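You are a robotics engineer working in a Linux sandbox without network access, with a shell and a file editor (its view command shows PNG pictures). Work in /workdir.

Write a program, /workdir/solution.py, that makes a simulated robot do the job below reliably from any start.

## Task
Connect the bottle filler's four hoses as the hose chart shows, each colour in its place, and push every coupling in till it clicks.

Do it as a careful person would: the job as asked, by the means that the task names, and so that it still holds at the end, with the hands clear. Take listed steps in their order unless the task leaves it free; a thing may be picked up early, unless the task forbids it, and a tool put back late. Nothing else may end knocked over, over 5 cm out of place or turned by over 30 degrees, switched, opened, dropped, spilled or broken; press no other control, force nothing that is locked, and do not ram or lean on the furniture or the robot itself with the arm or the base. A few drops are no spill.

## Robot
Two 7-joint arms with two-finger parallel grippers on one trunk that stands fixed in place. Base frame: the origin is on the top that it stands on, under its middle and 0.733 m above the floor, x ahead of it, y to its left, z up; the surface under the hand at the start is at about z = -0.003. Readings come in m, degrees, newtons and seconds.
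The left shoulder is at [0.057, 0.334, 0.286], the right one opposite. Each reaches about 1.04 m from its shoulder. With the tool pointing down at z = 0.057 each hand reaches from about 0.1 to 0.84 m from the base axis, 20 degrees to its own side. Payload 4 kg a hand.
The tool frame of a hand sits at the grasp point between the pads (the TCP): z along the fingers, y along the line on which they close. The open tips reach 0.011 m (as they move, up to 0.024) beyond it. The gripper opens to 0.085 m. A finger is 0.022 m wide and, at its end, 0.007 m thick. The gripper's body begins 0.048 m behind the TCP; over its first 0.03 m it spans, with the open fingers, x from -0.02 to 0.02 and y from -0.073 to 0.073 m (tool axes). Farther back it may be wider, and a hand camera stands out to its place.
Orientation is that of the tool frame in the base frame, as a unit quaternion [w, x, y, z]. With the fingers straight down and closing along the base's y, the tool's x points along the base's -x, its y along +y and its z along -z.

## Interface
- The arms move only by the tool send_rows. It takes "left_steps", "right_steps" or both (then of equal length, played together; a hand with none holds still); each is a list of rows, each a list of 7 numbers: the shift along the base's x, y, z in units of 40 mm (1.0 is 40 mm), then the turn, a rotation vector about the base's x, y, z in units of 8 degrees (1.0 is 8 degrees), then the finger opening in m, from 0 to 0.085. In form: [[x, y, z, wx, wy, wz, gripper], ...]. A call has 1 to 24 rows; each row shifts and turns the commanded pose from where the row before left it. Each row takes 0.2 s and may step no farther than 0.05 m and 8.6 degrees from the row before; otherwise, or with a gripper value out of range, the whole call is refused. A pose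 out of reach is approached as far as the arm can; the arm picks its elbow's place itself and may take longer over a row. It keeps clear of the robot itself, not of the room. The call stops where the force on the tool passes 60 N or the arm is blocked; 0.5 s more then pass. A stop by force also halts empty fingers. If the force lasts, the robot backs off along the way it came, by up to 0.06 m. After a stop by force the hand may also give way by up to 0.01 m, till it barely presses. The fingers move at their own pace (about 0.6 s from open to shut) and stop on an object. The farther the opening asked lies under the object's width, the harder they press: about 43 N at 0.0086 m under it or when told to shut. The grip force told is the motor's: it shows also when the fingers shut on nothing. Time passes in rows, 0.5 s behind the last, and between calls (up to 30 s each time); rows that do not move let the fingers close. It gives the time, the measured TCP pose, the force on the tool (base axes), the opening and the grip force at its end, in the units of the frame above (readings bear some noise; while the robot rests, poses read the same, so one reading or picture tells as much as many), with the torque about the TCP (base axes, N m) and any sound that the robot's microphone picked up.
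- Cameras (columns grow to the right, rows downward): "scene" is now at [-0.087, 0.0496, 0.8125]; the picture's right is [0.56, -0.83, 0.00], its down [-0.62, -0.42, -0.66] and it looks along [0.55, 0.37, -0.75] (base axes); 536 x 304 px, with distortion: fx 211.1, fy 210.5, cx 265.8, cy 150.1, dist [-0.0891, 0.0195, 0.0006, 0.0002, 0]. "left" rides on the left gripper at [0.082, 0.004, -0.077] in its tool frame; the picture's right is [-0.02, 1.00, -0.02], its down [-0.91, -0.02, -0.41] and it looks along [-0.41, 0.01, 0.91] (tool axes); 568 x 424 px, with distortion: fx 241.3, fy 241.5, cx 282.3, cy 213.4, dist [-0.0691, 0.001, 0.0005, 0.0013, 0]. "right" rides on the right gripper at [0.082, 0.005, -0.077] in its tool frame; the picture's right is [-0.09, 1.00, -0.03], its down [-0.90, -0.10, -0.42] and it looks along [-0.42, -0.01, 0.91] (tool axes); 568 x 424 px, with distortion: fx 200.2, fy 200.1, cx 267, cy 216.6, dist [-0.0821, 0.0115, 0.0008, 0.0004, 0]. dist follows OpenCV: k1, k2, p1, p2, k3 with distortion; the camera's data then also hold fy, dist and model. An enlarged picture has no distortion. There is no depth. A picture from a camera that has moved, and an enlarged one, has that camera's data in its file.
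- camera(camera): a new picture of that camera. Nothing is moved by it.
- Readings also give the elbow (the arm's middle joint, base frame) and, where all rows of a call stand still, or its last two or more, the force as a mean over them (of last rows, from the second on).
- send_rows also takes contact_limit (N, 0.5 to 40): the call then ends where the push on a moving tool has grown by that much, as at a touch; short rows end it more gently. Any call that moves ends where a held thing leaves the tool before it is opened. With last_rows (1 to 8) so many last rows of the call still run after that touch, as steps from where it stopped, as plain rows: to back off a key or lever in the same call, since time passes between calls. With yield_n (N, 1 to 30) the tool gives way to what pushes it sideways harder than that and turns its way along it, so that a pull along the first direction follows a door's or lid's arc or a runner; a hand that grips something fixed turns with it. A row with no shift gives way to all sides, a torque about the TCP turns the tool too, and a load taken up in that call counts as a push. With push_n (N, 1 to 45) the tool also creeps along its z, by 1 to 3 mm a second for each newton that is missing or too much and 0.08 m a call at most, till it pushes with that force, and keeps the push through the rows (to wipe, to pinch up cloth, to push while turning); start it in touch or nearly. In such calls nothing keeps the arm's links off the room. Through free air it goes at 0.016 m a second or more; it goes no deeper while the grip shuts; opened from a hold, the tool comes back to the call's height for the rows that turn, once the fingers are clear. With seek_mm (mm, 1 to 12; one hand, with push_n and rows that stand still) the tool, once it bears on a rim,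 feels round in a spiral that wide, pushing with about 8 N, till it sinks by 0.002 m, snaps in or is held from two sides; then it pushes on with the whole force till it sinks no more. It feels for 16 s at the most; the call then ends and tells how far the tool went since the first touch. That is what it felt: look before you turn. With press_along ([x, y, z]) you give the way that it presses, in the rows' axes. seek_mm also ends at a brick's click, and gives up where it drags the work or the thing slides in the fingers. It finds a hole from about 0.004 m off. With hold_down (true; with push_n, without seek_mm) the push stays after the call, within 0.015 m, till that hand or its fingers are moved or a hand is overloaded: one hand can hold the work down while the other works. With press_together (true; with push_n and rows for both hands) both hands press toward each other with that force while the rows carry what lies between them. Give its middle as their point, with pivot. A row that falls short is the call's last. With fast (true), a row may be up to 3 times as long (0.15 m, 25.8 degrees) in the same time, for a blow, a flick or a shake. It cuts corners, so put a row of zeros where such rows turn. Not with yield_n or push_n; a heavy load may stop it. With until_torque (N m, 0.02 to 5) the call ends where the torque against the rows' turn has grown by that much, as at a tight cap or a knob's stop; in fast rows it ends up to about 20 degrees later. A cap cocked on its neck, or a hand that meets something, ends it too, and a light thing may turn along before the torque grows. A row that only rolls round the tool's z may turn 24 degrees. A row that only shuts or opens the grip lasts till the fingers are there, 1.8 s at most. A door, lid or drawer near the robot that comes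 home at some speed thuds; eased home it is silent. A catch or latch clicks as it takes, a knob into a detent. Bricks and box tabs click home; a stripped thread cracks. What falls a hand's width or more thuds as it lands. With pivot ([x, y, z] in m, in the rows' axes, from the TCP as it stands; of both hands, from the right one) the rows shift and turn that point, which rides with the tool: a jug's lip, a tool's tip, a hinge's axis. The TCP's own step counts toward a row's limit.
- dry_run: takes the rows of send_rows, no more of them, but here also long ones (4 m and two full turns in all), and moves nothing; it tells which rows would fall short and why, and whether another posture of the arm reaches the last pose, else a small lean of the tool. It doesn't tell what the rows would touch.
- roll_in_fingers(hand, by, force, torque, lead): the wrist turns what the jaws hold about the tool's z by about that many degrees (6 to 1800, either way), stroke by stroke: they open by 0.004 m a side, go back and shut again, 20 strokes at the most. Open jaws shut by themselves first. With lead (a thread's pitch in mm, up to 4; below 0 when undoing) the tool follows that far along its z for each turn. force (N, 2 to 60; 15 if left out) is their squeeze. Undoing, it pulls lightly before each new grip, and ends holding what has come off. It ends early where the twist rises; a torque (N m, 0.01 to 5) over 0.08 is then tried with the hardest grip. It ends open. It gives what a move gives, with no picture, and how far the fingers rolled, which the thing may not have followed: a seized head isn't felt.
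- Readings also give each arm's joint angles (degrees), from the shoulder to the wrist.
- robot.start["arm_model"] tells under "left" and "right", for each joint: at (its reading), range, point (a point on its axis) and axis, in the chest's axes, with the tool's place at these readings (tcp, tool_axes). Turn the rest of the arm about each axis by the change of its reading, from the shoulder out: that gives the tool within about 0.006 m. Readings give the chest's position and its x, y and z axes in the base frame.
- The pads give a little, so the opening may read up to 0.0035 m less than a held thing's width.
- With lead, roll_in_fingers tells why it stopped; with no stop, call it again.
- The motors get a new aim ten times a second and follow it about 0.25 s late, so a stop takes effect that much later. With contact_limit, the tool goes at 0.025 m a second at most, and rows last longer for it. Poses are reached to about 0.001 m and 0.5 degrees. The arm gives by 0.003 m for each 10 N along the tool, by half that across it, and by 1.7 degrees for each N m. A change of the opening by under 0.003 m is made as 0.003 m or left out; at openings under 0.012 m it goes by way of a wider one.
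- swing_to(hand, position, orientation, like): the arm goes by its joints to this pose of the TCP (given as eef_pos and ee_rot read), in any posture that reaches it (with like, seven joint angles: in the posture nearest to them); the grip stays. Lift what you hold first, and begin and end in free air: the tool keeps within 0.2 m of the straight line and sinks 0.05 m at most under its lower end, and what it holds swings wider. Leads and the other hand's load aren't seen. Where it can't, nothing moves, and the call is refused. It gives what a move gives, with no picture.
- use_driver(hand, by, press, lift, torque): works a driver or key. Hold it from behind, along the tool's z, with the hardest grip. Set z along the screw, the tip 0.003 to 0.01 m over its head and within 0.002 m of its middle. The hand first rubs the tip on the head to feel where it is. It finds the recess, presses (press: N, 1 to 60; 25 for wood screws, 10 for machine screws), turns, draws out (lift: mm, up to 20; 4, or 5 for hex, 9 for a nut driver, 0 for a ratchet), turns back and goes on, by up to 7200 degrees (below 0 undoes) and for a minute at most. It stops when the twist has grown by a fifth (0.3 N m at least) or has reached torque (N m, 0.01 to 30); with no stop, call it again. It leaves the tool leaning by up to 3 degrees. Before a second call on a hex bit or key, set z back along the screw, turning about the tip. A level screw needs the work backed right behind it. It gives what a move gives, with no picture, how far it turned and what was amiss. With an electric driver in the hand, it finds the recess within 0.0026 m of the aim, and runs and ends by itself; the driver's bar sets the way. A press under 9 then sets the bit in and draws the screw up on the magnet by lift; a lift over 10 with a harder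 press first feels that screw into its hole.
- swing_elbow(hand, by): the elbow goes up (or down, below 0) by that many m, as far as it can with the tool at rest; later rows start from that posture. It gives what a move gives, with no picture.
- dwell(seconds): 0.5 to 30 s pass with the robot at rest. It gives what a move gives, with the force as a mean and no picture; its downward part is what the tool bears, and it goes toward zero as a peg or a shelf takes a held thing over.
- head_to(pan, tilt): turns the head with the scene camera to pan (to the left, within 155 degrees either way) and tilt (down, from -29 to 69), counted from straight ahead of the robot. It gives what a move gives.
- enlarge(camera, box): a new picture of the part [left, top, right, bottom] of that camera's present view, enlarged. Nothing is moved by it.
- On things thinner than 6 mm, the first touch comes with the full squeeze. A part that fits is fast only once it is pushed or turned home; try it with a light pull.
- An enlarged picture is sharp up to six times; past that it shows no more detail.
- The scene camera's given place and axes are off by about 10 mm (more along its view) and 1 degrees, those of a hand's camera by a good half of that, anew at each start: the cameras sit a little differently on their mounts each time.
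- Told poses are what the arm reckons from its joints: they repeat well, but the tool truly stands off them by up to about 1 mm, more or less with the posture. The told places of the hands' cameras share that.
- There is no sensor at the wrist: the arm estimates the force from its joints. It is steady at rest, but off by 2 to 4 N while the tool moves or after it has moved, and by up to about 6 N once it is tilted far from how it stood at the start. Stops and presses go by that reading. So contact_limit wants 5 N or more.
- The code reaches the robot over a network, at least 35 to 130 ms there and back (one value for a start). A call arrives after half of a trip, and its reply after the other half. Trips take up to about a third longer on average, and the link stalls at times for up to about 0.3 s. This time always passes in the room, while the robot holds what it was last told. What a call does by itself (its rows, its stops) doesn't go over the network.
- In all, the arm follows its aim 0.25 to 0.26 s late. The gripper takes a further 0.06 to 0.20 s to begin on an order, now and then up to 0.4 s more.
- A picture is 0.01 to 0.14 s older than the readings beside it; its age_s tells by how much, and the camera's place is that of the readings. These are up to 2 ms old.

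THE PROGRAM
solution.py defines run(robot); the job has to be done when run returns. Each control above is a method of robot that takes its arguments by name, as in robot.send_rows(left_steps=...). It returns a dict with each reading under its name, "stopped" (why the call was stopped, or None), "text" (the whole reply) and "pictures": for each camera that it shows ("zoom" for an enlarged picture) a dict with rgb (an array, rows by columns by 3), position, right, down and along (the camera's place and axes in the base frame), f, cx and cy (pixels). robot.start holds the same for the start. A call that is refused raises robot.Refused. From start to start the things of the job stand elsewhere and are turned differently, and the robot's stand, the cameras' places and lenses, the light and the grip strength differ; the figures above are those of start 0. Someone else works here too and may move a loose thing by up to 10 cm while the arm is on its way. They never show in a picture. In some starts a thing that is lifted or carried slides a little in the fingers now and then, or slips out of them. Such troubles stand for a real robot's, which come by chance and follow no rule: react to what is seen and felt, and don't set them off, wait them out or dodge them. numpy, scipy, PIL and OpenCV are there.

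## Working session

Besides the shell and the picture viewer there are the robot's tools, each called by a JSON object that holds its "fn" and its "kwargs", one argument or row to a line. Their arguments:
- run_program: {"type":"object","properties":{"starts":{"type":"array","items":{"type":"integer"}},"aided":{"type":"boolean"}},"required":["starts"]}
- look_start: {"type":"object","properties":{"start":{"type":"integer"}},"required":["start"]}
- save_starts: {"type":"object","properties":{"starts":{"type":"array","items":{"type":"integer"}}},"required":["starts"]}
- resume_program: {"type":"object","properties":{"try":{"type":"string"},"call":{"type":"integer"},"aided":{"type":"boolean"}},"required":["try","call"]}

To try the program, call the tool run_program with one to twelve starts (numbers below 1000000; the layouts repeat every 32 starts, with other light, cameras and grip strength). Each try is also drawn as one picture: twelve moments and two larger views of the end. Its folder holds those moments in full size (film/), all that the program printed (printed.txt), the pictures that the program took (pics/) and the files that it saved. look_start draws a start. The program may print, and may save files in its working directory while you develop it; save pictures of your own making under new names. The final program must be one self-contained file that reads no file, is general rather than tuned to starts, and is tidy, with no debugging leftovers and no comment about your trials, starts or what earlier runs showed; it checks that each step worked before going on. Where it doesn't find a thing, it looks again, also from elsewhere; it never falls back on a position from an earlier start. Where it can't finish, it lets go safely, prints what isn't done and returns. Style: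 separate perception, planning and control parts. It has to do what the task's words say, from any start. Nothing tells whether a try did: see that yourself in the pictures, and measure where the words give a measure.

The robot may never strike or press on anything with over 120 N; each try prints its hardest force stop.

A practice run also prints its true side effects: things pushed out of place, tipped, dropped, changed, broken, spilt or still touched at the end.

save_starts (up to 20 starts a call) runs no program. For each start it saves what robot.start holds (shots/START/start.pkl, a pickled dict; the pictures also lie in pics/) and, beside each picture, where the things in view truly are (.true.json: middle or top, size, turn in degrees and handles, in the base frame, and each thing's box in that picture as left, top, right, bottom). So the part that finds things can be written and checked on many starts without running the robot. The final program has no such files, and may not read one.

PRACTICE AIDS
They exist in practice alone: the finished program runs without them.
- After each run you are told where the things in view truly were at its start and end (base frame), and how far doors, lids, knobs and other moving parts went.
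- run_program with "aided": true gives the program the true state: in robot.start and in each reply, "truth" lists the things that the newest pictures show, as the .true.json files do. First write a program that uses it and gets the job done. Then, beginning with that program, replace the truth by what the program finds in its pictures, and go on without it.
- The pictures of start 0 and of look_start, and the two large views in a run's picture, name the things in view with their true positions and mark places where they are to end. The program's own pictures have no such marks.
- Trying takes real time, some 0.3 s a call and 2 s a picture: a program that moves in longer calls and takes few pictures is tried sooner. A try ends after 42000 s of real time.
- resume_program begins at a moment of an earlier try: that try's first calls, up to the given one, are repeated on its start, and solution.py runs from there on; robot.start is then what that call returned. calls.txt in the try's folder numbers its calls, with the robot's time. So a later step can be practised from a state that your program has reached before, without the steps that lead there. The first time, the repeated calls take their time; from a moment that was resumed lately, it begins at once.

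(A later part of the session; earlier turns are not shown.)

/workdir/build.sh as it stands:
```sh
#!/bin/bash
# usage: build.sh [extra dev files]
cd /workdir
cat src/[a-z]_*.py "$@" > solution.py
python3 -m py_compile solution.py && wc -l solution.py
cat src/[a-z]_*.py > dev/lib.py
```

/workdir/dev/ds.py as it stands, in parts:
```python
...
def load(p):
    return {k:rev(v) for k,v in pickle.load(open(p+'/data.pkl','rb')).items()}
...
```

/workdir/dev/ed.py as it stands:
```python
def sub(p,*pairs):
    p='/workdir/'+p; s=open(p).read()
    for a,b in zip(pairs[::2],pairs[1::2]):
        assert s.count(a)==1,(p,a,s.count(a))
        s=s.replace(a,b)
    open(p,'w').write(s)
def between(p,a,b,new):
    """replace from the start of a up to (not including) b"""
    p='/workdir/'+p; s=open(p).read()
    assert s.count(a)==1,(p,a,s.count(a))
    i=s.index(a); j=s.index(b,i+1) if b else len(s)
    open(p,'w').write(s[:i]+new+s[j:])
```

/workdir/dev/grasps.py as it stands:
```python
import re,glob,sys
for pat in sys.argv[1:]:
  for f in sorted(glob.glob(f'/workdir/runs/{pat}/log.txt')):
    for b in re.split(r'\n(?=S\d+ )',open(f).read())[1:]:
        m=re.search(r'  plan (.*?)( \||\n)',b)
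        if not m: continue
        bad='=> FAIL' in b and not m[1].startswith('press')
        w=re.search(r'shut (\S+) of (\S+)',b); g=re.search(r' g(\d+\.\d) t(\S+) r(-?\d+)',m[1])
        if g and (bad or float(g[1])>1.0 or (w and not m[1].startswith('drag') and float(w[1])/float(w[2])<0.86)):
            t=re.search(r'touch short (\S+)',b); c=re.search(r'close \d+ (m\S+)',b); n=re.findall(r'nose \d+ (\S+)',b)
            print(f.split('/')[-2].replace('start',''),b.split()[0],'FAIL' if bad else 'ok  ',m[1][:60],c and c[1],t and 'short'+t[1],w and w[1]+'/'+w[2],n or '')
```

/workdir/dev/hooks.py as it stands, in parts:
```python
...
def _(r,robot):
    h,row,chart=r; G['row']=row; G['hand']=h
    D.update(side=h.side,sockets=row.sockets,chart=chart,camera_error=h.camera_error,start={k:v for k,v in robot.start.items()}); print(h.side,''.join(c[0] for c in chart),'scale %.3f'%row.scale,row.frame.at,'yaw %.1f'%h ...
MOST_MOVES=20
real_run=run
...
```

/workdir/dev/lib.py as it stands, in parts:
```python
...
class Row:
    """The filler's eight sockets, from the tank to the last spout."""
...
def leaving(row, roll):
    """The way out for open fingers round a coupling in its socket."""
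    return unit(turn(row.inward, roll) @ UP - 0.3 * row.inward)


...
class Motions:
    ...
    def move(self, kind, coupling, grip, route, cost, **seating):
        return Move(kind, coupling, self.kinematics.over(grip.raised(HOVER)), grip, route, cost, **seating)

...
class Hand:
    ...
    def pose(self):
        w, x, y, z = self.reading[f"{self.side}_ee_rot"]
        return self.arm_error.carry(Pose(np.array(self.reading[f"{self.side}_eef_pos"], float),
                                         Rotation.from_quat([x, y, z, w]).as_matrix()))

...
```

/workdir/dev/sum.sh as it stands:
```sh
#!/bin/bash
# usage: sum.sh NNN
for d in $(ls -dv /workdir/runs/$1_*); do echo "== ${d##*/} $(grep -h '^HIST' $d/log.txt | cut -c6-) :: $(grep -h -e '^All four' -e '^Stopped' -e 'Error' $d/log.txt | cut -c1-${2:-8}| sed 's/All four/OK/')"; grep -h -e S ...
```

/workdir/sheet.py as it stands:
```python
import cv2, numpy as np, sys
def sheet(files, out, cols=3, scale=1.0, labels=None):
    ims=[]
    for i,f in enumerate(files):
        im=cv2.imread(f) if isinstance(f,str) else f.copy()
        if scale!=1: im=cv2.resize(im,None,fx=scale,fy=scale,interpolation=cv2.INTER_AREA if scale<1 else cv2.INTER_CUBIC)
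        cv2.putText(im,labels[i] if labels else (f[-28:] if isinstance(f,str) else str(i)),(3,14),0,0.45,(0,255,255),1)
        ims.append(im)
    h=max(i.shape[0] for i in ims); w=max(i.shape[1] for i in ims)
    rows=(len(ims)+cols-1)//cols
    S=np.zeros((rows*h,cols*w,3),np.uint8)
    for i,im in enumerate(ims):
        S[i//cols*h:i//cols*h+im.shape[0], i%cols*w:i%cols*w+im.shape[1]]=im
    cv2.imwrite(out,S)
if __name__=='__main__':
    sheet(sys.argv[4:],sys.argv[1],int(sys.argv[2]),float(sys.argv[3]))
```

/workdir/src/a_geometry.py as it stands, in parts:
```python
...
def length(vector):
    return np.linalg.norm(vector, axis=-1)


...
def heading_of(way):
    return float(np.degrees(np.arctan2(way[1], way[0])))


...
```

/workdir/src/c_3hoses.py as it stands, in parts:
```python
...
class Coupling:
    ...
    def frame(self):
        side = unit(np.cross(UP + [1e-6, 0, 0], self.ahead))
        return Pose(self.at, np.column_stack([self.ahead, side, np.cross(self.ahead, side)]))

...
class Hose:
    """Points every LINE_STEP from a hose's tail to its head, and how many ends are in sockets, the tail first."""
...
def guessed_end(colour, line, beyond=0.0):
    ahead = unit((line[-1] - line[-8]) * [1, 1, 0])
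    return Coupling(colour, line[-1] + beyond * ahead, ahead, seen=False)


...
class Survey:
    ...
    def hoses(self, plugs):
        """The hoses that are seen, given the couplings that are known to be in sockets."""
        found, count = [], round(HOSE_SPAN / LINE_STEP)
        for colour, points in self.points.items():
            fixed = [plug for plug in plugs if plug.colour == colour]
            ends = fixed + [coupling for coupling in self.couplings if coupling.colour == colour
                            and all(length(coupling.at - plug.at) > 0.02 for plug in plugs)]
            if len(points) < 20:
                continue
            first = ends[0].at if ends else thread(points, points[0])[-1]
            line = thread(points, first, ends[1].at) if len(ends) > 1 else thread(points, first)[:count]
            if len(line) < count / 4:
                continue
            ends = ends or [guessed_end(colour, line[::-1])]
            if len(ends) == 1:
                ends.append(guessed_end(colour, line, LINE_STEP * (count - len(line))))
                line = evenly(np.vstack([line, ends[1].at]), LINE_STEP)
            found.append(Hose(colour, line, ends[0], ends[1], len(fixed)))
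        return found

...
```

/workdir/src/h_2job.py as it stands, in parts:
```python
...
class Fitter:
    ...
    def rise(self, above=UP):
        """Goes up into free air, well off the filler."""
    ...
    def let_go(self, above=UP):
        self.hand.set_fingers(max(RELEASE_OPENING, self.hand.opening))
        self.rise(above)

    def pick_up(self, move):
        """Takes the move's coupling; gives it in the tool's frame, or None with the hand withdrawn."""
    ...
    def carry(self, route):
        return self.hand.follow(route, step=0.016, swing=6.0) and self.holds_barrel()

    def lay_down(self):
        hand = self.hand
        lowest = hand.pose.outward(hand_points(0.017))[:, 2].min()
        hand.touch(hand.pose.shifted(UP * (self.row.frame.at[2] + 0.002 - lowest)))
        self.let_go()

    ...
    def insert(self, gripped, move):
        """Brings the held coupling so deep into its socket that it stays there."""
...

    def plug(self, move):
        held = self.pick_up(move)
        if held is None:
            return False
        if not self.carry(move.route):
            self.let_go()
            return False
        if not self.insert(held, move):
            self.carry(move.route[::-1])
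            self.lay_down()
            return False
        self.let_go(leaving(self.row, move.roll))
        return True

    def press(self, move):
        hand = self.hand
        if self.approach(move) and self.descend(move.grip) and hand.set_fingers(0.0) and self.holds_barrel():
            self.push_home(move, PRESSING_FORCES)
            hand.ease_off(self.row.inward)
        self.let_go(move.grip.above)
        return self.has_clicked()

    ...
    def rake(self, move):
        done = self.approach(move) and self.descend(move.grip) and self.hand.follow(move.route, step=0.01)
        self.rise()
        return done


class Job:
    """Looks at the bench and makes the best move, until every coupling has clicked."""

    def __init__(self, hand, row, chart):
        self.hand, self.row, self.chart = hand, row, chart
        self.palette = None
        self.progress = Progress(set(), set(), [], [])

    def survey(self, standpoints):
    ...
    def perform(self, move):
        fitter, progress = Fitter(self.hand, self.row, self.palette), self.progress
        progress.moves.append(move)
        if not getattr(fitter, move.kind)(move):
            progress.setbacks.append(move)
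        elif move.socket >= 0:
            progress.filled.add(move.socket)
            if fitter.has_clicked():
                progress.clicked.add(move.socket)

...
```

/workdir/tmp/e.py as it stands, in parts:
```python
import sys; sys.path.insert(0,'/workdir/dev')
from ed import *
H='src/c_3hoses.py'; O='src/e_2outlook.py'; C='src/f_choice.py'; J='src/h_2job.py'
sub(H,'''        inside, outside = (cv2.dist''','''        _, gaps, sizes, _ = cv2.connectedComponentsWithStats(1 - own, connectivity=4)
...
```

View /workdir/tmp/b.png

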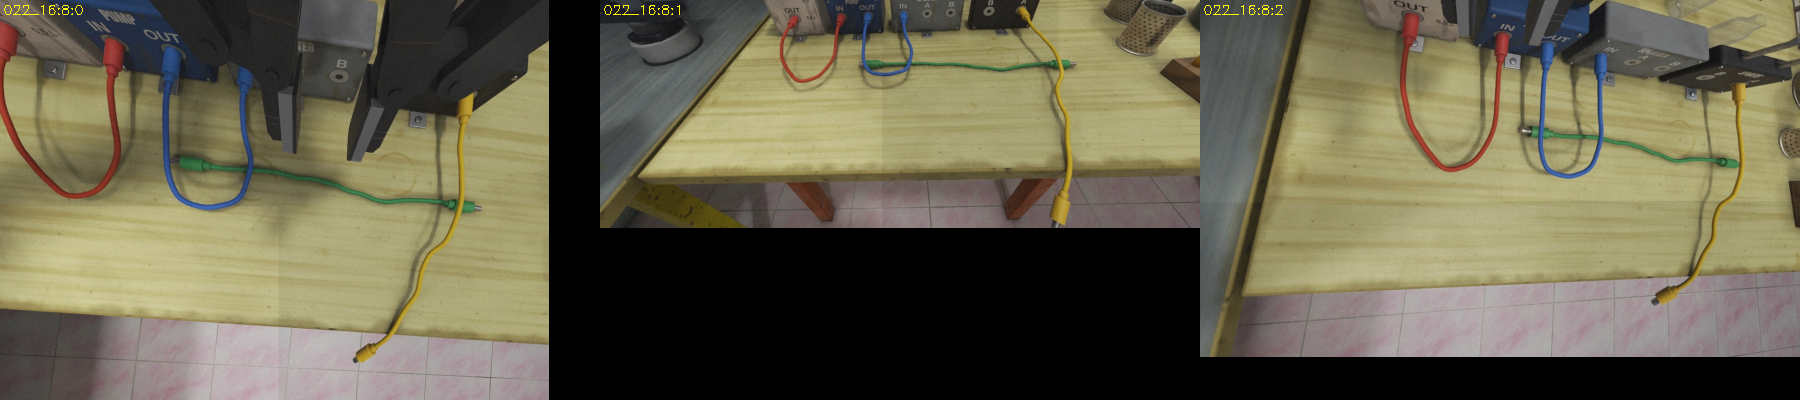

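```bash
cd /workdir && python3 - <<'E'
import sys; sys.path.insert(0,'/workdir/dev')
from ed import *
sub('src/c_3hoses.py','''            found.append(Hose(colour, line, ends[0], ends[1], len(fixed)))
''','''            # A coupling that seems to point back along its own hose has been misread.
            tail, head = (end if end in fixed or (way[-1] - way[-8]) @ end.ahead > 0 else guessed_end(colour, way)
                          for end, way in zip(ends, (line[::-1], line)))
            found.append(Hose(colour, line, tail, head, len(fixed)))
''')
between('src/h_2job.py','''    def plug(self, move):''','''    def press(self, move):''','''    def put_back(self, move):
        """Takes whatever is still in the fingers back along the route and lays it down."""
        hand = self.hand
        if hand.width < 0.0015:
            self.let_go()
            return
        reached = np.argmin([length(pose.at - hand.pose.at) for pose in move.route])
        self.carry(move.route[reached::-1])
        self.lay_down()

    def plug(self, move):
        held = self.pick_up(move)
        if held is None:
            return False
        if self.carry(move.route) and self.insert(held, move):
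            self.let_go(leaving(self.row, move.roll))
            return True
        self.put_back(move)
        return False

''')
sub('src/h_2job.py','''        self.rise()
        return done

''','''        self.rise()
        return done

    def perform(self, move):
        """Makes a move of any kind; the hand ends empty and in free air, whether or not it worked."""
        try:
            return getattr(self, move.kind)(move)
        except self.hand.robot.Refused:
            self.let_go()
            return False

''','if not getattr(fitter, move.kind)(move):','if not fitter.perform(move):')
sub('dev/hooks.py',"'yaw %.1f'%heading_of(row.along))","'yaw %.1f'%heading_of(row.along),np.degrees(h.joint_errors).round(2))","MOST_MOVES=20","MOST_MOVES=26")
E
grep -c 'left the tool' runs/02[012]*/log.txt | grep -v ':0'; grep -h ' nose ' runs/02[012]*/log.txt | awk '{print $3}' | sort -n | uniq -c | tr '\n' ';' | tr -s ' '; ./build.sh dev/hooks.py; df -h /workdir | tail -1
```

```text
runs/020_start15/log.txt:1
runs/022_start21/log.txt:1
 1 -3.0; 1 -2.8; 1 -2.6; 1 -2.4; 4 -1.8; 2 -1.6; 13 -1.4; 15 -1.2; 15 -1.0; 18 -0.8; 22 -0.6; 34 -0.4; 28 -0.2; 32 0.0; 19 0.2; 9 0.4; 6 0.6; 9 0.8; 4 1.0; 1 1.2; 1 1.6;2016 solution.py
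/dev/vda        252G  5.7G   76G   7% /
```

{"fn": "run_program", "kwargs": {
  "starts": [30,224,225,226,227,228,229,230,241,243,247,253],
  "aided": true
}}

```text
start 30: the program ran to its end; ended at 859 s after 606 calls; force stops 0; side effects: none; picture: runs/023_start30/film.png
truly, at the start (base frame, m): red hose middle [0.557, -0.184, -0.001]; red hose coupling middle [0.379, -0.201, 0.002], turned 93.0 degrees; red hose coupling middle [0.734, -0.159, 0.002], turned -82.0 degrees; blue hose middle [0.558, -0.107, -0.001]; blue hose coupling middle [0.38, -0.107, 0.002], turned -87.0 degrees; blue hose coupling middle [0.736, -0.124, 0.002], turned 84.0 degrees; yellow hose middle [0.67, 0.003, -0.001]; yellow hose coupling middle [0.494, -0.001, 0.002], turned -83.0 degrees; yellow hose coupling middle [0.847, -0.017, 0.002], turned 79.0 degrees; green hose middle [0.566, 0.03, -0.001]; green hose coupling middle [0.412, -0.046, 0.002], turned 123.0 degrees; green hose coupling middle [0.738, 0.069, 0.002], turned -79.0 degrees; hose chart middle [0.557, 0.327, 0.25], turned 3.0 degrees
truly, at the end (base frame, m): red hose middle [0.401, -0.022, 0.03]; red hose coupling middle [0.336, 0.069, 0.042], turned 6.0 degrees; red hose coupling middle [0.443, 0.075, 0.042], turned -1.0 degrees; blue hose middle [0.548, -0.016, 0.033]; blue hose coupling middle [0.499, 0.078, 0.042], turned 154.0 degrees; blue hose coupling middle [0.582, 0.08, 0.043], turned 3.0 degrees; yellow hose middle [0.741, 0.007, 0.033]; yellow hose coupling middle [0.631, 0.084, 0.043], turned 6.0 degrees; yellow hose coupling middle [0.833, 0.095, 0.043], turned -179.0 degrees; green hose middle [0.738, -0.005, 0.037]; green hose coupling middle [0.679,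 0.086, 0.043], turned 2.0 degrees; green hose coupling middle [0.768, 0.092, 0.043], turned 3.0 degrees; hose chart middle [0.557, 0.327, 0.25], turned 3.0 degrees

start 224: the program ran to its end; ended at 882 s after 541 calls; force stops 0; side effects: none; picture: runs/023_start224/film.png
truly, at the start (base frame, m): red hose middle [0.508, -0.047, 0.002]; red hose coupling middle [0.329, -0.034, 0.006], turned 90.0 degrees; red hose coupling middle [0.688, -0.066, 0.006], turned -96.0 degrees; blue hose middle [0.538, 0.018, 0.002]; blue hose coupling middle [0.357, 0.034, 0.006], turned 82.0 degrees; blue hose coupling middle [0.718, 0.025, 0.006], turned -86.0 degrees; yellow hose middle [0.698, 0.161, 0.003]; yellow hose coupling middle [0.517, 0.15, 0.005], turned -89.0 degrees; yellow hose coupling middle [0.878, 0.185, 0.005], turned 98.0 degrees; green hose middle [0.412, 0.108, 0.002]; green hose coupling middle [0.232, 0.089, 0.006], turned -84.0 degrees; green hose coupling middle [0.593, 0.118, 0.006], turned 92.0 degrees; hose chart middle [0.514, 0.464, 0.261], turned 0.0 degrees
truly, at the end (base frame, m): red hose middle [0.329, 0.079, 0.043]; red hose coupling middle [0.271, 0.176, 0.051], turned 4.0 degrees; red hose coupling middle [0.375, 0.177, 0.052], turned 3.0 degrees; blue hose middle [0.48, 0.08, 0.04]; blue hose coupling middle [0.437, 0.177, 0.052], turned 1.0 degrees; blue hose coupling middle [0.512, 0.178, 0.052], turned -1.0 degrees; yellow hose middle [0.673, 0.094, 0.042]; yellow hose coupling middle [0.566, 0.178, 0.051], turned 177.0 degrees; yellow hose coupling middle [0.772, 0.179, 0.051], turned 180.0 degrees; green hose middle [0.667, 0.081, 0.04]; green hose coupling middle [0.62, 0.178, 0.051], turned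 176.0 degrees; green hose coupling middle [0.7, 0.179, 0.051], turned -177.0 degrees; hose chart middle [0.514, 0.464, 0.261], turned 0.0 degrees

start 225: the program ran to its end; ended at 881 s after 597 calls; force stops 0; side effects: none; picture: runs/023_start225/film.png
truly, at the start (base frame, m): red hose middle [0.431, -0.007, -0.003]; red hose coupling middle [0.254, 0.02, 0.0], turned 83.0 degrees; red hose coupling middle [0.609, -0.035, 0.0], turned -103.0 degrees; blue hose middle [0.592, -0.016, -0.002]; blue hose coupling middle [0.412, -0.02, 0.001], turned -51.0 degrees; blue hose coupling middle [0.772, -0.015, 0.0], turned 91.0 degrees; yellow hose middle [0.706, 0.053, -0.003]; yellow hose coupling middle [0.526, 0.052, 0.0], turned 94.0 degrees; yellow hose coupling middle [0.886, 0.064, 0.0], turned 103.0 degrees; green hose middle [0.519, 0.172, -0.002]; green hose coupling middle [0.34, 0.172, 0.002], turned 103.0 degrees; green hose coupling middle [0.696, 0.143, 0.0], turned -104.0 degrees; hose chart middle [0.541, 0.47, 0.243], turned 3.0 degrees
truly, at the end (base frame, m): red hose middle [0.377, 0.079, 0.035]; red hose coupling middle [0.312, 0.171, 0.044], turned 141.0 degrees; red hose coupling middle [0.418, 0.178, 0.045], turned 7.0 degrees; blue hose middle [0.527, 0.088, 0.033]; blue hose coupling middle [0.477, 0.182, 0.044], turned -179.0 degrees; blue hose coupling middle [0.555, 0.186, 0.044], turned -173.0 degrees; yellow hose middle [0.718, 0.111, 0.04]; yellow hose coupling middle [0.607, 0.188, 0.045], turned -173.0 degrees; yellow hose coupling middle [0.811, 0.201, 0.044], turned -176.0 degrees; green hose middle [0.713, 0.099, 0.032]; green hose coupling middle [0.659, 0.192, 0.044], turned 4.0 degrees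; green hose coupling middle [0.742, 0.197, 0.044], turned -12.0 degrees; hose chart middle [0.541, 0.47, 0.243], turned 3.0 degrees

start 226: the program ran to its end; ended at 897 s after 553 calls; force stops 0; side effects: none; picture: runs/023_start226/film.png
truly, at the start (base frame, m): red hose middle [0.503, -0.26, 0.002]; red hose coupling middle [0.329, -0.222, 0.005], turned 81.0 degrees; red hose coupling middle [0.675, -0.307, 0.005], turned -105.0 degrees; blue hose middle [0.387, -0.176, 0.002]; blue hose coupling middle [0.211, -0.154, 0.005], turned 66.0 degrees; blue hose coupling middle [0.566, -0.181, 0.005], turned -93.0 degrees; yellow hose middle [0.58, -0.141, 0.002]; yellow hose coupling middle [0.415, -0.074, 0.005], turned -110.0 degrees; yellow hose coupling middle [0.74, -0.222, 0.005], turned 64.0 degrees; green hose middle [0.519, -0.048, 0.002]; green hose coupling middle [0.341, -0.046, 0.005], turned -82.0 degrees; green hose coupling middle [0.697, -0.057, 0.005], turned 88.0 degrees; hose chart middle [0.545, 0.263, 0.256], turned -5.0 degrees; small empty bottle middle [0.693, 0.052, 0.053], turned -169.0 degrees
truly, at the end (base frame, m): red hose middle [0.329, -0.098, 0.036]; red hose coupling middle [0.278, 0.002, 0.048], turned 172.0 degrees; red hose coupling middle [0.383, -0.007, 0.047], turned -10.0 degrees; blue hose middle [0.483, -0.111, 0.04]; blue hose coupling middle [0.441, -0.012, 0.047], turned -2.0 degrees; blue hose coupling middle [0.522, -0.019, 0.048], turned -2.0 degrees; yellow hose middle [0.67, -0.114, 0.041]; yellow hose coupling middle [0.572, -0.023, 0.048], turned 173.0 degrees; yellow hose coupling middle [0.775, -0.039, 0.047], turned 177.0 degrees; green hose middle [0.662,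 -0.125, 0.033]; green hose coupling middle [0.622, -0.027, 0.048], turned -4.0 degrees; green hose coupling middle [0.708, -0.034, 0.048], turned -5.0 degrees; hose chart middle [0.545, 0.263, 0.256], turned -5.0 degrees

start 227: the program ran to its end; ended at 840 s after 569 calls; force stops 0; side effects: none; picture: runs/023_start227/film.png
truly, at the start (base frame, m): red hose middle [0.516, -0.109, 0.004]; red hose coupling middle [0.343, -0.058, 0.005], turned 70.0 degrees; red hose coupling middle [0.688, -0.144, 0.007], turned -90.0 degrees; blue hose middle [0.506, -0.143, 0.003]; blue hose coupling middle [0.327, -0.16, 0.005], turned 96.0 degrees; blue hose coupling middle [0.686, -0.128, 0.005], turned -73.0 degrees; yellow hose middle [0.664, 0.012, 0.002]; yellow hose coupling middle [0.488, -0.025, 0.005], turned -77.0 degrees; yellow hose coupling middle [0.841, 0.024, 0.005], turned 76.0 degrees; green hose middle [0.559, 0.062, 0.002]; green hose coupling middle [0.38, 0.039, 0.005], turned -86.0 degrees; green hose coupling middle [0.735, 0.079, 0.005], turned 79.0 degrees; hose chart middle [0.514, 0.388, 0.248], turned 5.0 degrees; small empty bottle middle [0.663, 0.255, 0.052], turned -170.0 degrees
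truly, at the end (base frame, m): red hose middle [0.353, -0.009, 0.043]; red hose coupling middle [0.294, 0.084, 0.05], turned 4.0 degrees; red hose coupling middle [0.398, 0.092, 0.051], turned 10.0 degrees; blue hose middle [0.51, 0.005, 0.04]; blue hose coupling middle [0.459, 0.097, 0.05], turned 4.0 degrees; blue hose coupling middle [0.535, 0.105, 0.05], turned 4.0 degrees; yellow hose middle [0.702, 0.034, 0.044]; yellow hose coupling middle [0.588, 0.109, 0.05], turned -173.0 degrees; yellow hose coupling middle [0.792, 0.126, 0.05], turned -176.0 degrees; green hose middle [0.7, 0.022, 0.043]; green hose coupling middle [0.64, 0.113, 0.05], turned -176.0 degrees; green hose coupling middle [0.722, 0.12, 0.05], turned -173.0 degrees; hose chart middle [0.514, 0.388, 0.248], turned 5.0 degrees

start 228: the program ran to its end; ended at 878 s after 591 calls; force stops 0; side effects: none; picture: runs/023_start228/film.png
truly, at the start (base frame, m): red hose middle [0.512, -0.136, -0.003]; red hose coupling middle [0.349, -0.076, -0.001], turned 67.0 degrees; red hose coupling middle [0.674, -0.178, -0.002], turned -84.0 degrees; blue hose middle [0.458, -0.144, -0.003]; blue hose coupling middle [0.285, -0.171, -0.001], turned -107.0 degrees; blue hose coupling middle [0.632, -0.141, -0.001], turned 52.0 degrees; yellow hose middle [0.618, 0.011, -0.002]; yellow hose coupling middle [0.444, -0.031, -0.002], turned 104.0 degrees; yellow hose coupling middle [0.798, 0.03, -0.002], turned -87.0 degrees; green hose middle [0.493, 0.002, -0.005]; green hose coupling middle [0.316, 0.006, -0.001], turned 94.0 degrees; green hose coupling middle [0.665, -0.046, -0.001], turned -116.0 degrees; hose chart middle [0.552, 0.351, 0.242], turned 1.0 degrees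; small empty bottle middle [0.737, 0.138, 0.044], turned 140.0 degrees
truly, at the end (base frame, m): red hose middle [0.369, -0.03, 0.035]; red hose coupling middle [0.309, 0.064, 0.044], turned 0.0 degrees; red hose coupling middle [0.414, 0.065, 0.044], turned 3.0 degrees; blue hose middle [0.518, -0.031, 0.032]; blue hose coupling middle [0.475, 0.065, 0.043], turned 33.0 degrees; blue hose coupling middle [0.552, 0.067, 0.043], turned -1.0 degrees; yellow hose middle [0.708, -0.016, 0.043]; yellow hose coupling middle [0.605, 0.068, 0.044], turned 1.0 degrees; yellow hose coupling middle [0.81, 0.07, 0.044], turned 0.0 degrees; green hose middle [0.707, -0.029, 0.031]; green hose coupling middle [0.657, 0.067, 0.043], turned 3.0 degrees; green hose coupling middle [0.739, 0.069, 0.044], turned -175.0 degrees; hose chart middle [0.552, 0.351, 0.242], turned 1.0 degrees

start 229: the program ran to its end; ended at 771 s after 526 calls; force stops 0; side effects: none; picture: runs/023_start229/film.png
truly, at the start (base frame, m): red hose middle [0.446, -0.109, -0.003]; red hose coupling middle [0.272, -0.071, 0.0], turned 81.0 degrees; red hose coupling middle [0.62, -0.148, 0.0], turned 84.0 degrees; blue hose middle [0.61, -0.079, -0.003]; blue hose coupling middle [0.432, -0.087, 0.0], turned -91.0 degrees; blue hose coupling middle [0.788, -0.071, 0.0], turned 95.0 degrees; yellow hose middle [0.677, 0.013, 0.0]; yellow hose coupling middle [0.506, 0.062, 0.0], turned 68.0 degrees; yellow hose coupling middle [0.848, -0.038, 0.0], turned -104.0 degrees; green hose middle [0.477, 0.026, -0.003]; green hose coupling middle [0.3, 0.012, 0.0], turned -89.0 degrees; green hose coupling middle [0.646, 0.074, 0.0], turned 126.0 degrees; hose chart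 middle [0.524, 0.378, 0.239], turned 2.0 degrees
truly, at the end (base frame, m): red hose middle [0.355, -0.004, 0.03]; red hose coupling middle [0.291, 0.088, 0.04], turned 178.0 degrees; red hose coupling middle [0.399, 0.092, 0.041], turned -177.0 degrees; blue hose middle [0.505, 0.001, 0.031]; blue hose coupling middle [0.454, 0.095, 0.041], turned 4.0 degrees; blue hose coupling middle [0.538, 0.097, 0.041], turned 2.0 degrees; yellow hose middle [0.688, 0.02, 0.04]; yellow hose coupling middle [0.587, 0.099, 0.041], turned 4.0 degrees; yellow hose coupling middle [0.788, 0.108, 0.041], turned 3.0 degrees; green hose middle [0.691, 0.01, 0.03]; green hose coupling middle [0.634, 0.101, 0.041], turned 4.0 degrees; green hose coupling middle [0.724, 0.106, 0.041], turned -167.0 degrees; hose chart middle [0.524, 0.378, 0.239], turned 2.0 degrees

start 230: the program ran to its end; ended at 968 s after 636 calls; force stops 0; side effects: none; picture: runs/023_start230/film.png
truly, at the start (base frame, m): red hose middle [0.452, -0.088, 0.001]; red hose coupling middle [0.271, -0.093, 0.004], turned 90.0 degrees; red hose coupling middle [0.631, -0.07, 0.004], turned -85.0 degrees; blue hose middle [0.438, 0.028, 0.002]; blue hose coupling middle [0.264, -0.018, 0.004], turned 108.0 degrees; blue hose coupling middle [0.617, 0.053, 0.004], turned -77.0 degrees; yellow hose middle [0.669, 0.006, 0.002]; yellow hose coupling middle [0.501, 0.073, 0.004], turned -111.0 degrees; yellow hose coupling middle [0.838, -0.057, 0.004], turned 69.0 degrees; green hose middle [0.525, -0.009, 0.001]; green hose coupling middle [0.354, -0.064, 0.004], turned 109.0 degrees; green hose coupling middle [0.701, 0.028, 0.004], turned -69.0 degrees; hose chart middle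 [0.564, 0.4, 0.247], turned -5.0 degrees
truly, at the end (base frame, m): red hose middle [0.345, 0.037, 0.037]; red hose coupling middle [0.295, 0.138, 0.049], turned -4.0 degrees; red hose coupling middle [0.399, 0.129, 0.049], turned -6.0 degrees; blue hose middle [0.493, 0.023, 0.039]; blue hose coupling middle [0.46, 0.123, 0.049], turned -6.0 degrees; blue hose coupling middle [0.536, 0.117, 0.049], turned -5.0 degrees; yellow hose middle [0.683, 0.019, 0.047]; yellow hose coupling middle [0.589, 0.112, 0.049], turned -4.0 degrees; yellow hose coupling middle [0.794, 0.094, 0.049], turned -5.0 degrees; green hose middle [0.677, 0.006, 0.04]; green hose coupling middle [0.642, 0.108, 0.049], turned -5.0 degrees; green hose coupling middle [0.723, 0.1, 0.049], turned -4.0 degrees; hose chart middle [0.564, 0.4, 0.247], turned -5.0 degrees

start 241: the program ran to its end; ended at 889 s after 615 calls; force stops 0; side effects: none; picture: runs/023_start241/film.png
truly, at the start (base frame, m): red hose middle [0.374, -0.02, 0.004]; red hose coupling middle [0.196, -0.035, 0.007], turned -89.0 degrees; red hose coupling middle [0.554, -0.017, 0.007], turned 89.0 degrees; blue hose middle [0.413, 0.127, 0.004]; blue hose coupling middle [0.235, 0.122, 0.007], turned -85.0 degrees; blue hose coupling middle [0.592, 0.114, 0.007], turned -114.0 degrees; yellow hose middle [0.626, 0.124, 0.004]; yellow hose coupling middle [0.464, 0.184, 0.007], turned -100.0 degrees; yellow hose coupling middle [0.779, 0.05, 0.007], turned 45.0 degrees; green hose middle [0.516, 0.125, 0.008]; green hose coupling middle [0.339, 0.096, 0.007], turned -80.0 degrees; green hose coupling middle [0.689, 0.167, 0.006], turned 98.0 degrees; hose chart middle [0.493, 0.474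, 0.243], turned 1.0 degrees
truly, at the end (base frame, m): red hose middle [0.316, 0.092, 0.039]; red hose coupling middle [0.255, 0.185, 0.05], turned 2.0 degrees; red hose coupling middle [0.361, 0.189, 0.049], turned -1.0 degrees; blue hose middle [0.465, 0.095, 0.04]; blue hose coupling middle [0.418, 0.19, 0.049], turned 177.0 degrees; blue hose coupling middle [0.499, 0.191, 0.05], turned 179.0 degrees; yellow hose middle [0.657, 0.111, 0.052]; yellow hose coupling middle [0.55, 0.191, 0.05], turned -175.0 degrees; yellow hose coupling middle [0.753, 0.197, 0.049], turned -179.0 degrees; green hose middle [0.642, 0.099, 0.045]; green hose coupling middle [0.6, 0.193, 0.05], turned -179.0 degrees; green hose coupling middle [0.686, 0.195, 0.049], turned -178.0 degrees; hose chart middle [0.493, 0.474, 0.243], turned 1.0 degrees

start 243: the program ran to its end; ended at 830 s after 503 calls; force stops 0; side effects: none; picture: runs/023_start243/film.png
truly, at the start (base frame, m): red hose middle [0.542, -0.113, -0.003]; red hose coupling middle [0.362, -0.113, 0.0], turned 87.0 degrees; red hose coupling middle [0.722, -0.095, 0.0], turned -79.0 degrees; blue hose middle [0.477, -0.074, -0.003]; blue hose coupling middle [0.298, -0.065, 0.0], turned 94.0 degrees; blue hose coupling middle [0.657, -0.091, 0.0], turned -93.0 degrees; yellow hose middle [0.438, -0.011, 0.009]; yellow hose coupling middle [0.259, -0.03, 0.0], turned -83.0 degrees; yellow hose coupling middle [0.614, 0.013, 0.001], turned 100.0 degrees; green hose middle [0.515, 0.077, 0.06]; green hose coupling middle [0.533, 0.235, 0.066], turned -33.0 degrees; green hose coupling middle [0.565, -0.067, 0.001], turned -134.0 degrees; hose chart middle [0.523, 0.389, 0.242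], turned 1.0 degrees
truly, at the end (base frame, m): red hose middle [0.341, 0.003, 0.033]; red hose coupling middle [0.282, 0.099, 0.045], turned 1.0 degrees; red hose coupling middle [0.386, 0.101, 0.045], turned -5.0 degrees; blue hose middle [0.49, 0.006, 0.035]; blue hose coupling middle [0.448, 0.102, 0.045], turned 179.0 degrees; blue hose coupling middle [0.524, 0.104, 0.045], turned -174.0 degrees; yellow hose middle [0.679, 0.022, 0.039]; yellow hose coupling middle [0.577, 0.105, 0.045], turned -178.0 degrees; yellow hose coupling middle [0.783, 0.107, 0.045], turned 179.0 degrees; green hose middle [0.666, 0.007, 0.045]; green hose coupling middle [0.631, 0.105, 0.045], turned 1.0 degrees; green hose coupling middle [0.712, 0.106, 0.045], turned 2.0 degrees; hose chart middle [0.523, 0.389, 0.242], turned 1.0 degrees; small empty bottle middle [0.658, 0.23, 0.047], turned 139.0 degrees

start 247: the program ran to its end; ended at 906 s after 626 calls; force stops 0; side effects: none; picture: runs/023_start247/film.png
truly, at the start (base frame, m): red hose middle [0.446, -0.129, 0.0]; red hose coupling middle [0.271, -0.158, 0.003], turned -80.0 degrees; red hose coupling middle [0.624, -0.11, 0.003], turned 93.0 degrees; blue hose middle [0.504, -0.01, 0.0]; blue hose coupling middle [0.327, 0.013, 0.003], turned 86.0 degrees; blue hose coupling middle [0.679, -0.039, 0.003], turned 84.0 degrees; yellow hose middle [0.513, 0.062, 0.002]; yellow hose coupling middle [0.337, 0.029, 0.003], turned -80.0 degrees; yellow hose coupling middle [0.684, 0.109, 0.003], turned 103.0 degrees; green hose middle [0.603, 0.059, 0.0]; green hose coupling middle [0.426, 0.083, 0.003], turned -98.0 degrees; green hose coupling middle [0.778, 0.025, 0.003],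 turned 77.0 degrees; hose chart middle [0.572, 0.394, 0.256], turned 0.0 degrees
truly, at the end (base frame, m): red hose middle [0.385, 0.021, 0.035]; red hose coupling middle [0.326, 0.116, 0.044], turned 168.0 degrees; red hose coupling middle [0.433, 0.114, 0.045], turned 5.0 degrees; blue hose middle [0.535, 0.019, 0.036]; blue hose coupling middle [0.489, 0.114, 0.044], turned 179.0 degrees; blue hose coupling middle [0.573, 0.112, 0.045], turned 179.0 degrees; yellow hose middle [0.72, 0.029, 0.042]; yellow hose coupling middle [0.621, 0.112, 0.045], turned 180.0 degrees; yellow hose coupling middle [0.824, 0.112, 0.044], turned 178.0 degrees; green hose middle [0.72, 0.017, 0.035]; green hose coupling middle [0.67, 0.112, 0.045], turned -177.0 degrees; green hose coupling middle [0.759, 0.111, 0.044], turned -177.0 degrees; hose chart middle [0.572, 0.394, 0.256], turned 0.0 degrees

start 253: the program ran to its end; ended at 886 s after 602 calls; force stops 0; side effects: none; picture: runs/023_start253/film.png
truly, at the start (base frame, m): red hose middle [0.445, 0.201, 0.004]; red hose coupling middle [0.279, 0.263, 0.002], turned 56.0 degrees; red hose coupling middle [0.618, 0.17, 0.003], turned -80.0 degrees; blue hose middle [0.571, 0.173, 0.0]; blue hose coupling middle [0.394, 0.198, 0.003], turned 35.0 degrees; blue hose coupling middle [0.748, 0.178, 0.002], turned -82.0 degrees; yellow hose middle [0.477, 0.311, 0.0]; yellow hose coupling middle [0.304, 0.344, 0.002], turned 76.0 degrees; yellow hose coupling middle [0.644, 0.25, 0.003], turned -98.0 degrees; green hose middle [0.524, 0.264, -0.001]; green hose coupling middle [0.351, 0.215, 0.003], turned 118.0 degrees; green hose coupling middle [0.696, 0.313, 0.002], turned -74.0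 degrees; hose chart middle [0.494, 0.667, 0.246], turned 6.0 degrees
truly, at the end (base frame, m): red hose middle [0.356, 0.273, 0.035]; red hose coupling middle [0.282, 0.359, 0.045], turned 7.0 degrees; red hose coupling middle [0.388, 0.371, 0.045], turned 10.0 degrees; blue hose middle [0.5, 0.287, 0.037]; blue hose coupling middle [0.445, 0.377, 0.045], turned 6.0 degrees; blue hose coupling middle [0.526, 0.386, 0.045], turned 10.0 degrees; yellow hose middle [0.691, 0.321, 0.042]; yellow hose coupling middle [0.576, 0.391, 0.045], turned 5.0 degrees; yellow hose coupling middle [0.778, 0.414, 0.045], turned 0.0 degrees; green hose middle [0.68, 0.307, 0.03]; green hose coupling middle [0.625, 0.397, 0.045], turned 6.0 degrees; green hose coupling middle [0.711, 0.406, 0.045], turned 8.0 degrees
```

```bash
cd /workdir && dev/sum.sh 023 && head -qn1 runs/023*/log.txt | cut -c1-140 && python3 dev/grasps.py '023*' && cp -r src old/src_023; cat runs/023_start243/printed.txt | head
```

```text
== 023_start30 shg shb plg6 plg5 prg5 shy ply7 ply4 plb2 plb3 plr0 plr1 :: OK
== 023_start224 shb plg6 drg ray shy ply7 ply4 plg5 prg5 plb2 plr0 plr1 plb3 :: OK
== 023_start225 rag shy shb plg6 plg5 ply7 plb2 dry shy plb3 plr0 plr1 ply4 :: OK
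   STOP  3 : the force on the tool changed by as much as was asked [ 288 -243   40] [-2.5  0.8  2.2]
== 023_start226 rag plr0 plr1 shg plb2 plg6 drg plb3 drg plg5 ply7 ply4 :: OK
== 023_start227 shg plg6 drg shy ply7 plg5 ply4 drb plb2 plr0 plr1 plb3 :: OK
   STOP  6 (left hand): the arm was blocked (upper arm on something outside) [0.3195 0.2539 0.4816] [ 0.7 -1.5 -0.6]
   STOP  2 (left hand): the arm was blocked (upper arm on something outside) [0.3184 0.2541 0.4732] [-0.2 -1.9 -0.5]
== 023_start228 shy dry plg6 drg drg plg5 plb2 drb ply7 ply4 plb3 plr0 plr1 :: OK
== 023_start229 drg ply7 shy plg6 shb plg5 plb2 plr0 plr1 ply4 plb3 :: OK
== 023_start230 plb2 drb shg drg plb3 plr0 shg shy plg6 plr1 plg5 dry ply7 ply4 :: OK
== 023_start241 shy rag plg6 dry plg5 ply7 plb2 drb plb3 plr0 plr1 ply4 :: OK
== 023_start243 drg! shg ply7 dry ply4 plg6 plg5 plb2 drb plb3 plr0 plr1 :: OK
   STOP  8 : the force on the tool changed by as much as was asked [190 -96 104] [ 2.   7.9 -1.8]
== 023_start247 dry shb shb shy dry plg6 drg plg5 ply7 plb2 plb3 plr0 plr1 ply4 :: OK
== 023_start253 shb shr plr0 drb ply7 drg plb2 prb2 plr1 plb3 plg6 plg5 ply4 :: OK
right rrbbyggy scale 1.004 [ 0.2705  0.1864 -0.003 ] yaw 0.3 [ 0.    0.12 -0.03 -0.03  0.03 -0.04 -0.06]
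right rrbbyggy scale 0.962 [ 0.3118  0.1823 -0.0079] yaw 3.3 [ 0.   -0.03 -0.02  0.   -0.01 -0.   -0.01]
right rrbbyggy scale 0.931 [ 0.2789  0.0098 -0.0024] yaw -4.6 [-0.   -0.07  0.07  0.    0.01 -0.06 -0.01]
   STOP stopped in row 6 (left hand): the arm was blocked (upper arm on something outside); the commanded pose is now the measured one [0.31
right rrbbyggy scale 0.982 [ 0.3097  0.0745 -0.0088] yaw 0.9 [ 0.   -0.09 -0.04 -0.02 -0.   -0.03 -0.  ]
right rrbbyggy scale 0.893 [ 0.2908  0.0977 -0.0081] yaw 2.3 [-0.    0.05 -0.12  0.01  0.07  0.    0.01]
right rrbbyggy scale 0.990 [ 0.2967  0.1485 -0.0037] yaw -5.0 [-0.    0.   -0.01  0.08  0.1  -0.02 -0.02]
right rrbbyggy scale 0.934 [0.2537 0.1955 0.0004] yaw 1.3 [-0.   -0.11 -0.13  0.16 -0.04 -0.09 -0.  ]
right rrbbyggy scale 0.993 [ 0.2827  0.1108 -0.0081] yaw 1.0 [ 0.   -0.07 -0.04 -0.08 -0.03  0.02 -0.01]
right rrbbyggy scale 0.896 [ 0.3262  0.1247 -0.0038] yaw -0.4 [ 0.    0.04 -0.03  0.06 -0.01  0.01 -0.02]
left rrbbyggy scale 0.930 [ 0.2818  0.3692 -0.0048] yaw 6.4 [-0.    0.02  0.07 -0.01  0.06  0.12  0.01]
right rrbbyggy scale 0.902 [ 0.3355  0.0785 -0.0056] yaw 3.0 [ 0.   -0.2   0.13  0.24 -0.08 -0.31 -0.  ]
023_224 S6 ok   plug yellow(26,-20,1)>4 c3.2 g1.3 t17 r14/0 m1.00 None 15.9/17.1 ['-0.8']
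023_224 S9 ok   plug blue(18,-22,1)>2 c1.5 g1.2 t17 r14/0 m0.95 None 15.9/17.1 ['-0.4']
023_225 S4 ok   plug green(17,-14,1)>5 c6.7 g1.3 t17 r14/-6 m1.00 None 15.2/16.4 ['-0.6']
023_225 S6 ok   plug blue(18,-23,1)>2 c1.9 g1.3 t17 r-21/0 m0.94 None 14.8/16.4 ['0.0']
023_226 S6 ok   drag green(19,-8,0)>-1 c5.6 g1.2 t25 r0/0[ 33 -16] None None 5.1/15.8 
023_226 S8 ok   drag green(18,-11,1)>-1 c6.8 g1.3 t25 r0/0[ 36 -16] None None 4.9/15.8 
023_226 S9 ok   plug green(19,-20,1)>5 c4.7 g4.3 t25 r-7/0 m1.00 None 14.3/15.8 ['6.8']
023_227 S0 ok   shift green(44,-5,1)>-1 c5.0 g1.1 t8 r21/21[ 40 -18] m1.00 None 15.1/16.7 
023_230 S1 ok   drag blue(41,-6,1)>-1 c8.7 g1.2 t25 r0/0[ 25 -14] None None 5.1/16.8 
023_230 S3 ok   drag green(37,-16,1)>-1 c8.2 g1.5 t25 r0/0[ 28 -26] None None 4.9/16.8 
023_230 S11 ok   drag yellow(19,-8,1)>-1 c3.5 g1.2 t8 r0/0[ 30 -17] None None 5.1/16.8 
023_243 S0 FAIL drag green(25,11,11)>-1 c9.6 g1.0 t25 r0/0[  9 -28] None None 4.9/16.9 
023_243 S6 ok   plug green(19,-20,1)>5 c3.0 g2.7 t17 r7/0 m1.00 None 16.1/16.9 ['1.6']
023_247 S0 ok   drag yellow(36,-1,1)>-1 c8.7 g1.4 t25 r14/14[ 11 -17] None short1.2 4.8/15.2 
023_253 S3 ok   drag blue(8,-17,1)>-1 c8.4 g1.9 t17 r-14/-14[ 13 -25] None None 4.8/15.8 
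023_30 S3 ok   plug green(17,-16,1)>5 c4.3 g2.6 t17 r14/0 m1.00 None 14.4/15.3 ['-1.2']
023_30 S7 ok   plug yellow(24,-15,1)>4 c2.0 g1.4 t17 r14/0 m1.00 None 14.4/15.3 ['-2.6']
```

View /workdir/runs/023_start243/film.png

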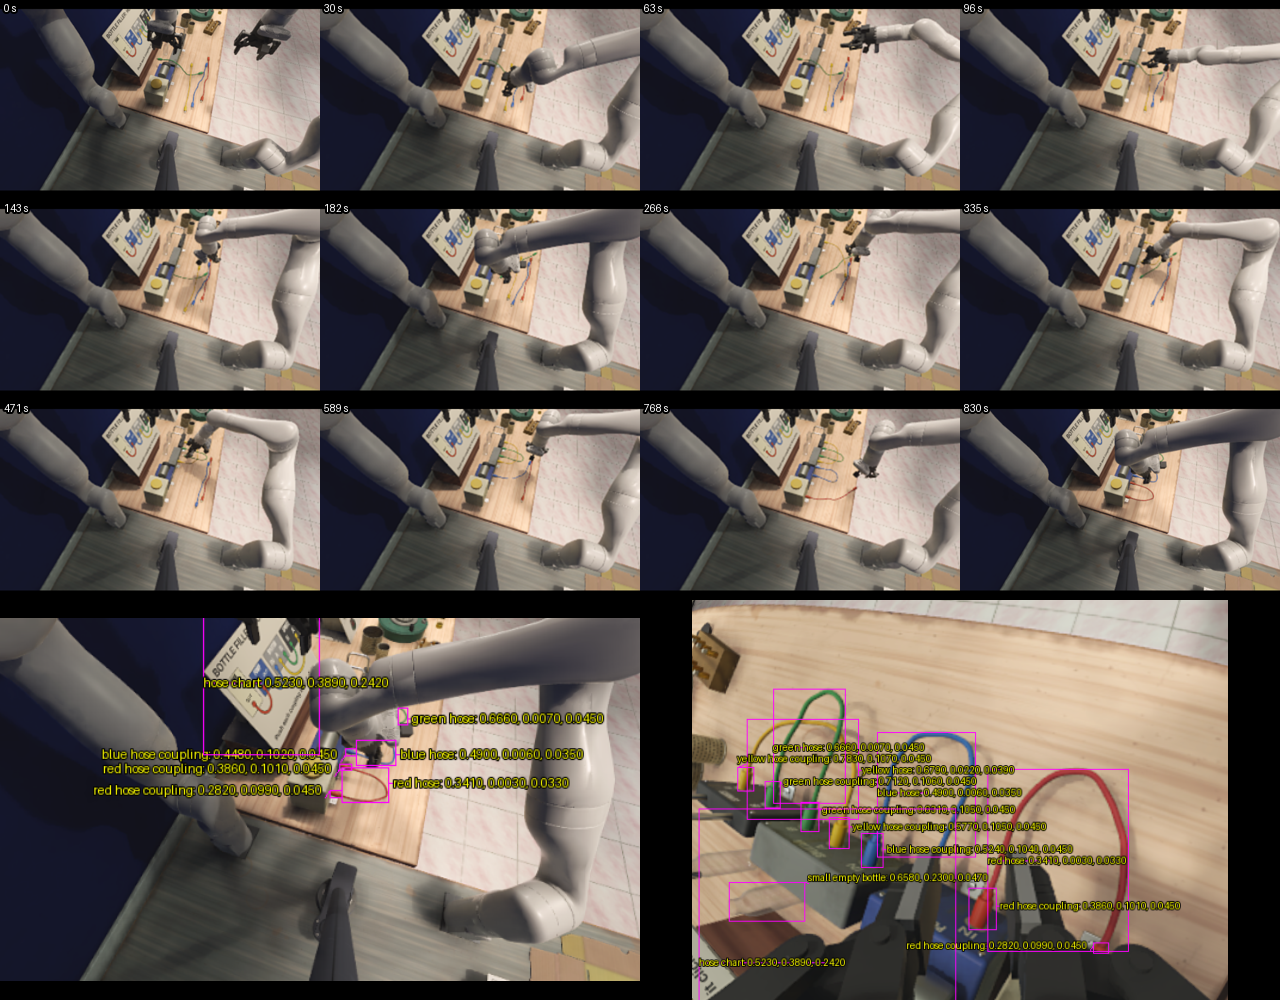

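```bash
cd /workdir/dev && python3 - <<'E'
from ds import *
for r in sorted(glob.glob('/workdir/runs/02[023]*')):
    D=pickle.load(open(r+'/data.pkl','rb')); s=D['start']; row=Row(D['sockets'])
    print(r[-3:],s['left_eef_pos'],np.round(s['left_elbow'],2),np.round(s['left_joint angles']).astype(int),'R',np.round(s['right_eef_pos'],2),'row %.2f %.0f'%(row.frame.at[1],heading_of(row.along))) if r[-3:] in ('227','226','t16','t22','224','253','243','t20','t10') else 0
fs=sorted(glob.glob('/workdir/runs/023_start227/film/*')); print(len(fs))
sheet([fs[0],fs[1],'/workdir/runs/023_start226/film/'+sorted(x.split('/')[-1] for x in glob.glob('/workdir/runs/023_start226/film/*'))[1]],'/workdir/tmp/a.png',3,0.9)
E
head -8 ../runs/023_start227/calls.txt; grep -l 'left hand' ../runs/0*/log.txt
```

```text
t10 [0.4343, 0.1494, 0.36] [0.18 0.33 0.69] [  3  17 -32  80   9  86 146] R [ 0.33 -0.18  0.42] row 0.12 -6
t16 [0.3704, 0.0659, 0.3956] [0.13 0.27 0.7 ] [ 41  13   1  76   0  92 140] R [ 0.31 -0.21  0.4 ] row 0.03 0
t20 [0.3644, 0.0935, 0.4103] [0.12 0.29 0.7 ] [ 37  10  -1  77   0  94 142] R [ 0.36 -0.28  0.36] row 0.04 -4
t22 [0.4531, 0.0777, 0.3866] [0.21 0.27 0.68] [ 24  22 -14  65   5  94 143] R [ 0.37 -0.28  0.37] row 0.01 -5
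224 [0.3395, 0.1617, 0.3966] [0.08 0.33 0.71] [ 15   2 -16  88   1  90 148] R [ 0.45 -0.11  0.32] row 0.19 0
226 [0.4575, 0.0477, 0.3964] [0.22 0.25 0.67] [ 28  25 -13  58   6  97 141] R [ 0.35 -0.3   0.39] row 0.01 -5
227 [0.4199, 0.1888, 0.3822] [0.2  0.41 0.68] [-27  23 -73  80  22  92 136] R [ 0.41 -0.21  0.37] row 0.09 5
243 [0.3455, 0.1482, 0.3534] [0.09 0.33 0.7 ] [  7   5 -28  93   2  82 145] R [ 0.42 -0.19  0.37] row 0.11 1
253 [0.3735, 0.4439, 0.4144] [0.08 0.34 0.71] [  -7    2   14   85   -1   93 -159] R [0.37 0.05 0.32] row 0.37 6
12
1 0.1 s dry_run
2 1.9 s send_rows
3 2.0 s dry_run
4 2.9 s send_rows
5 2.9 s dry_run
6 4.1 s send_rows
7 13.9 s swing_to
8 14.8 s send_rows
../runs/021_start29/log.txt
../runs/023_start227/log.txt
../runs/023_start253/log.txt
```

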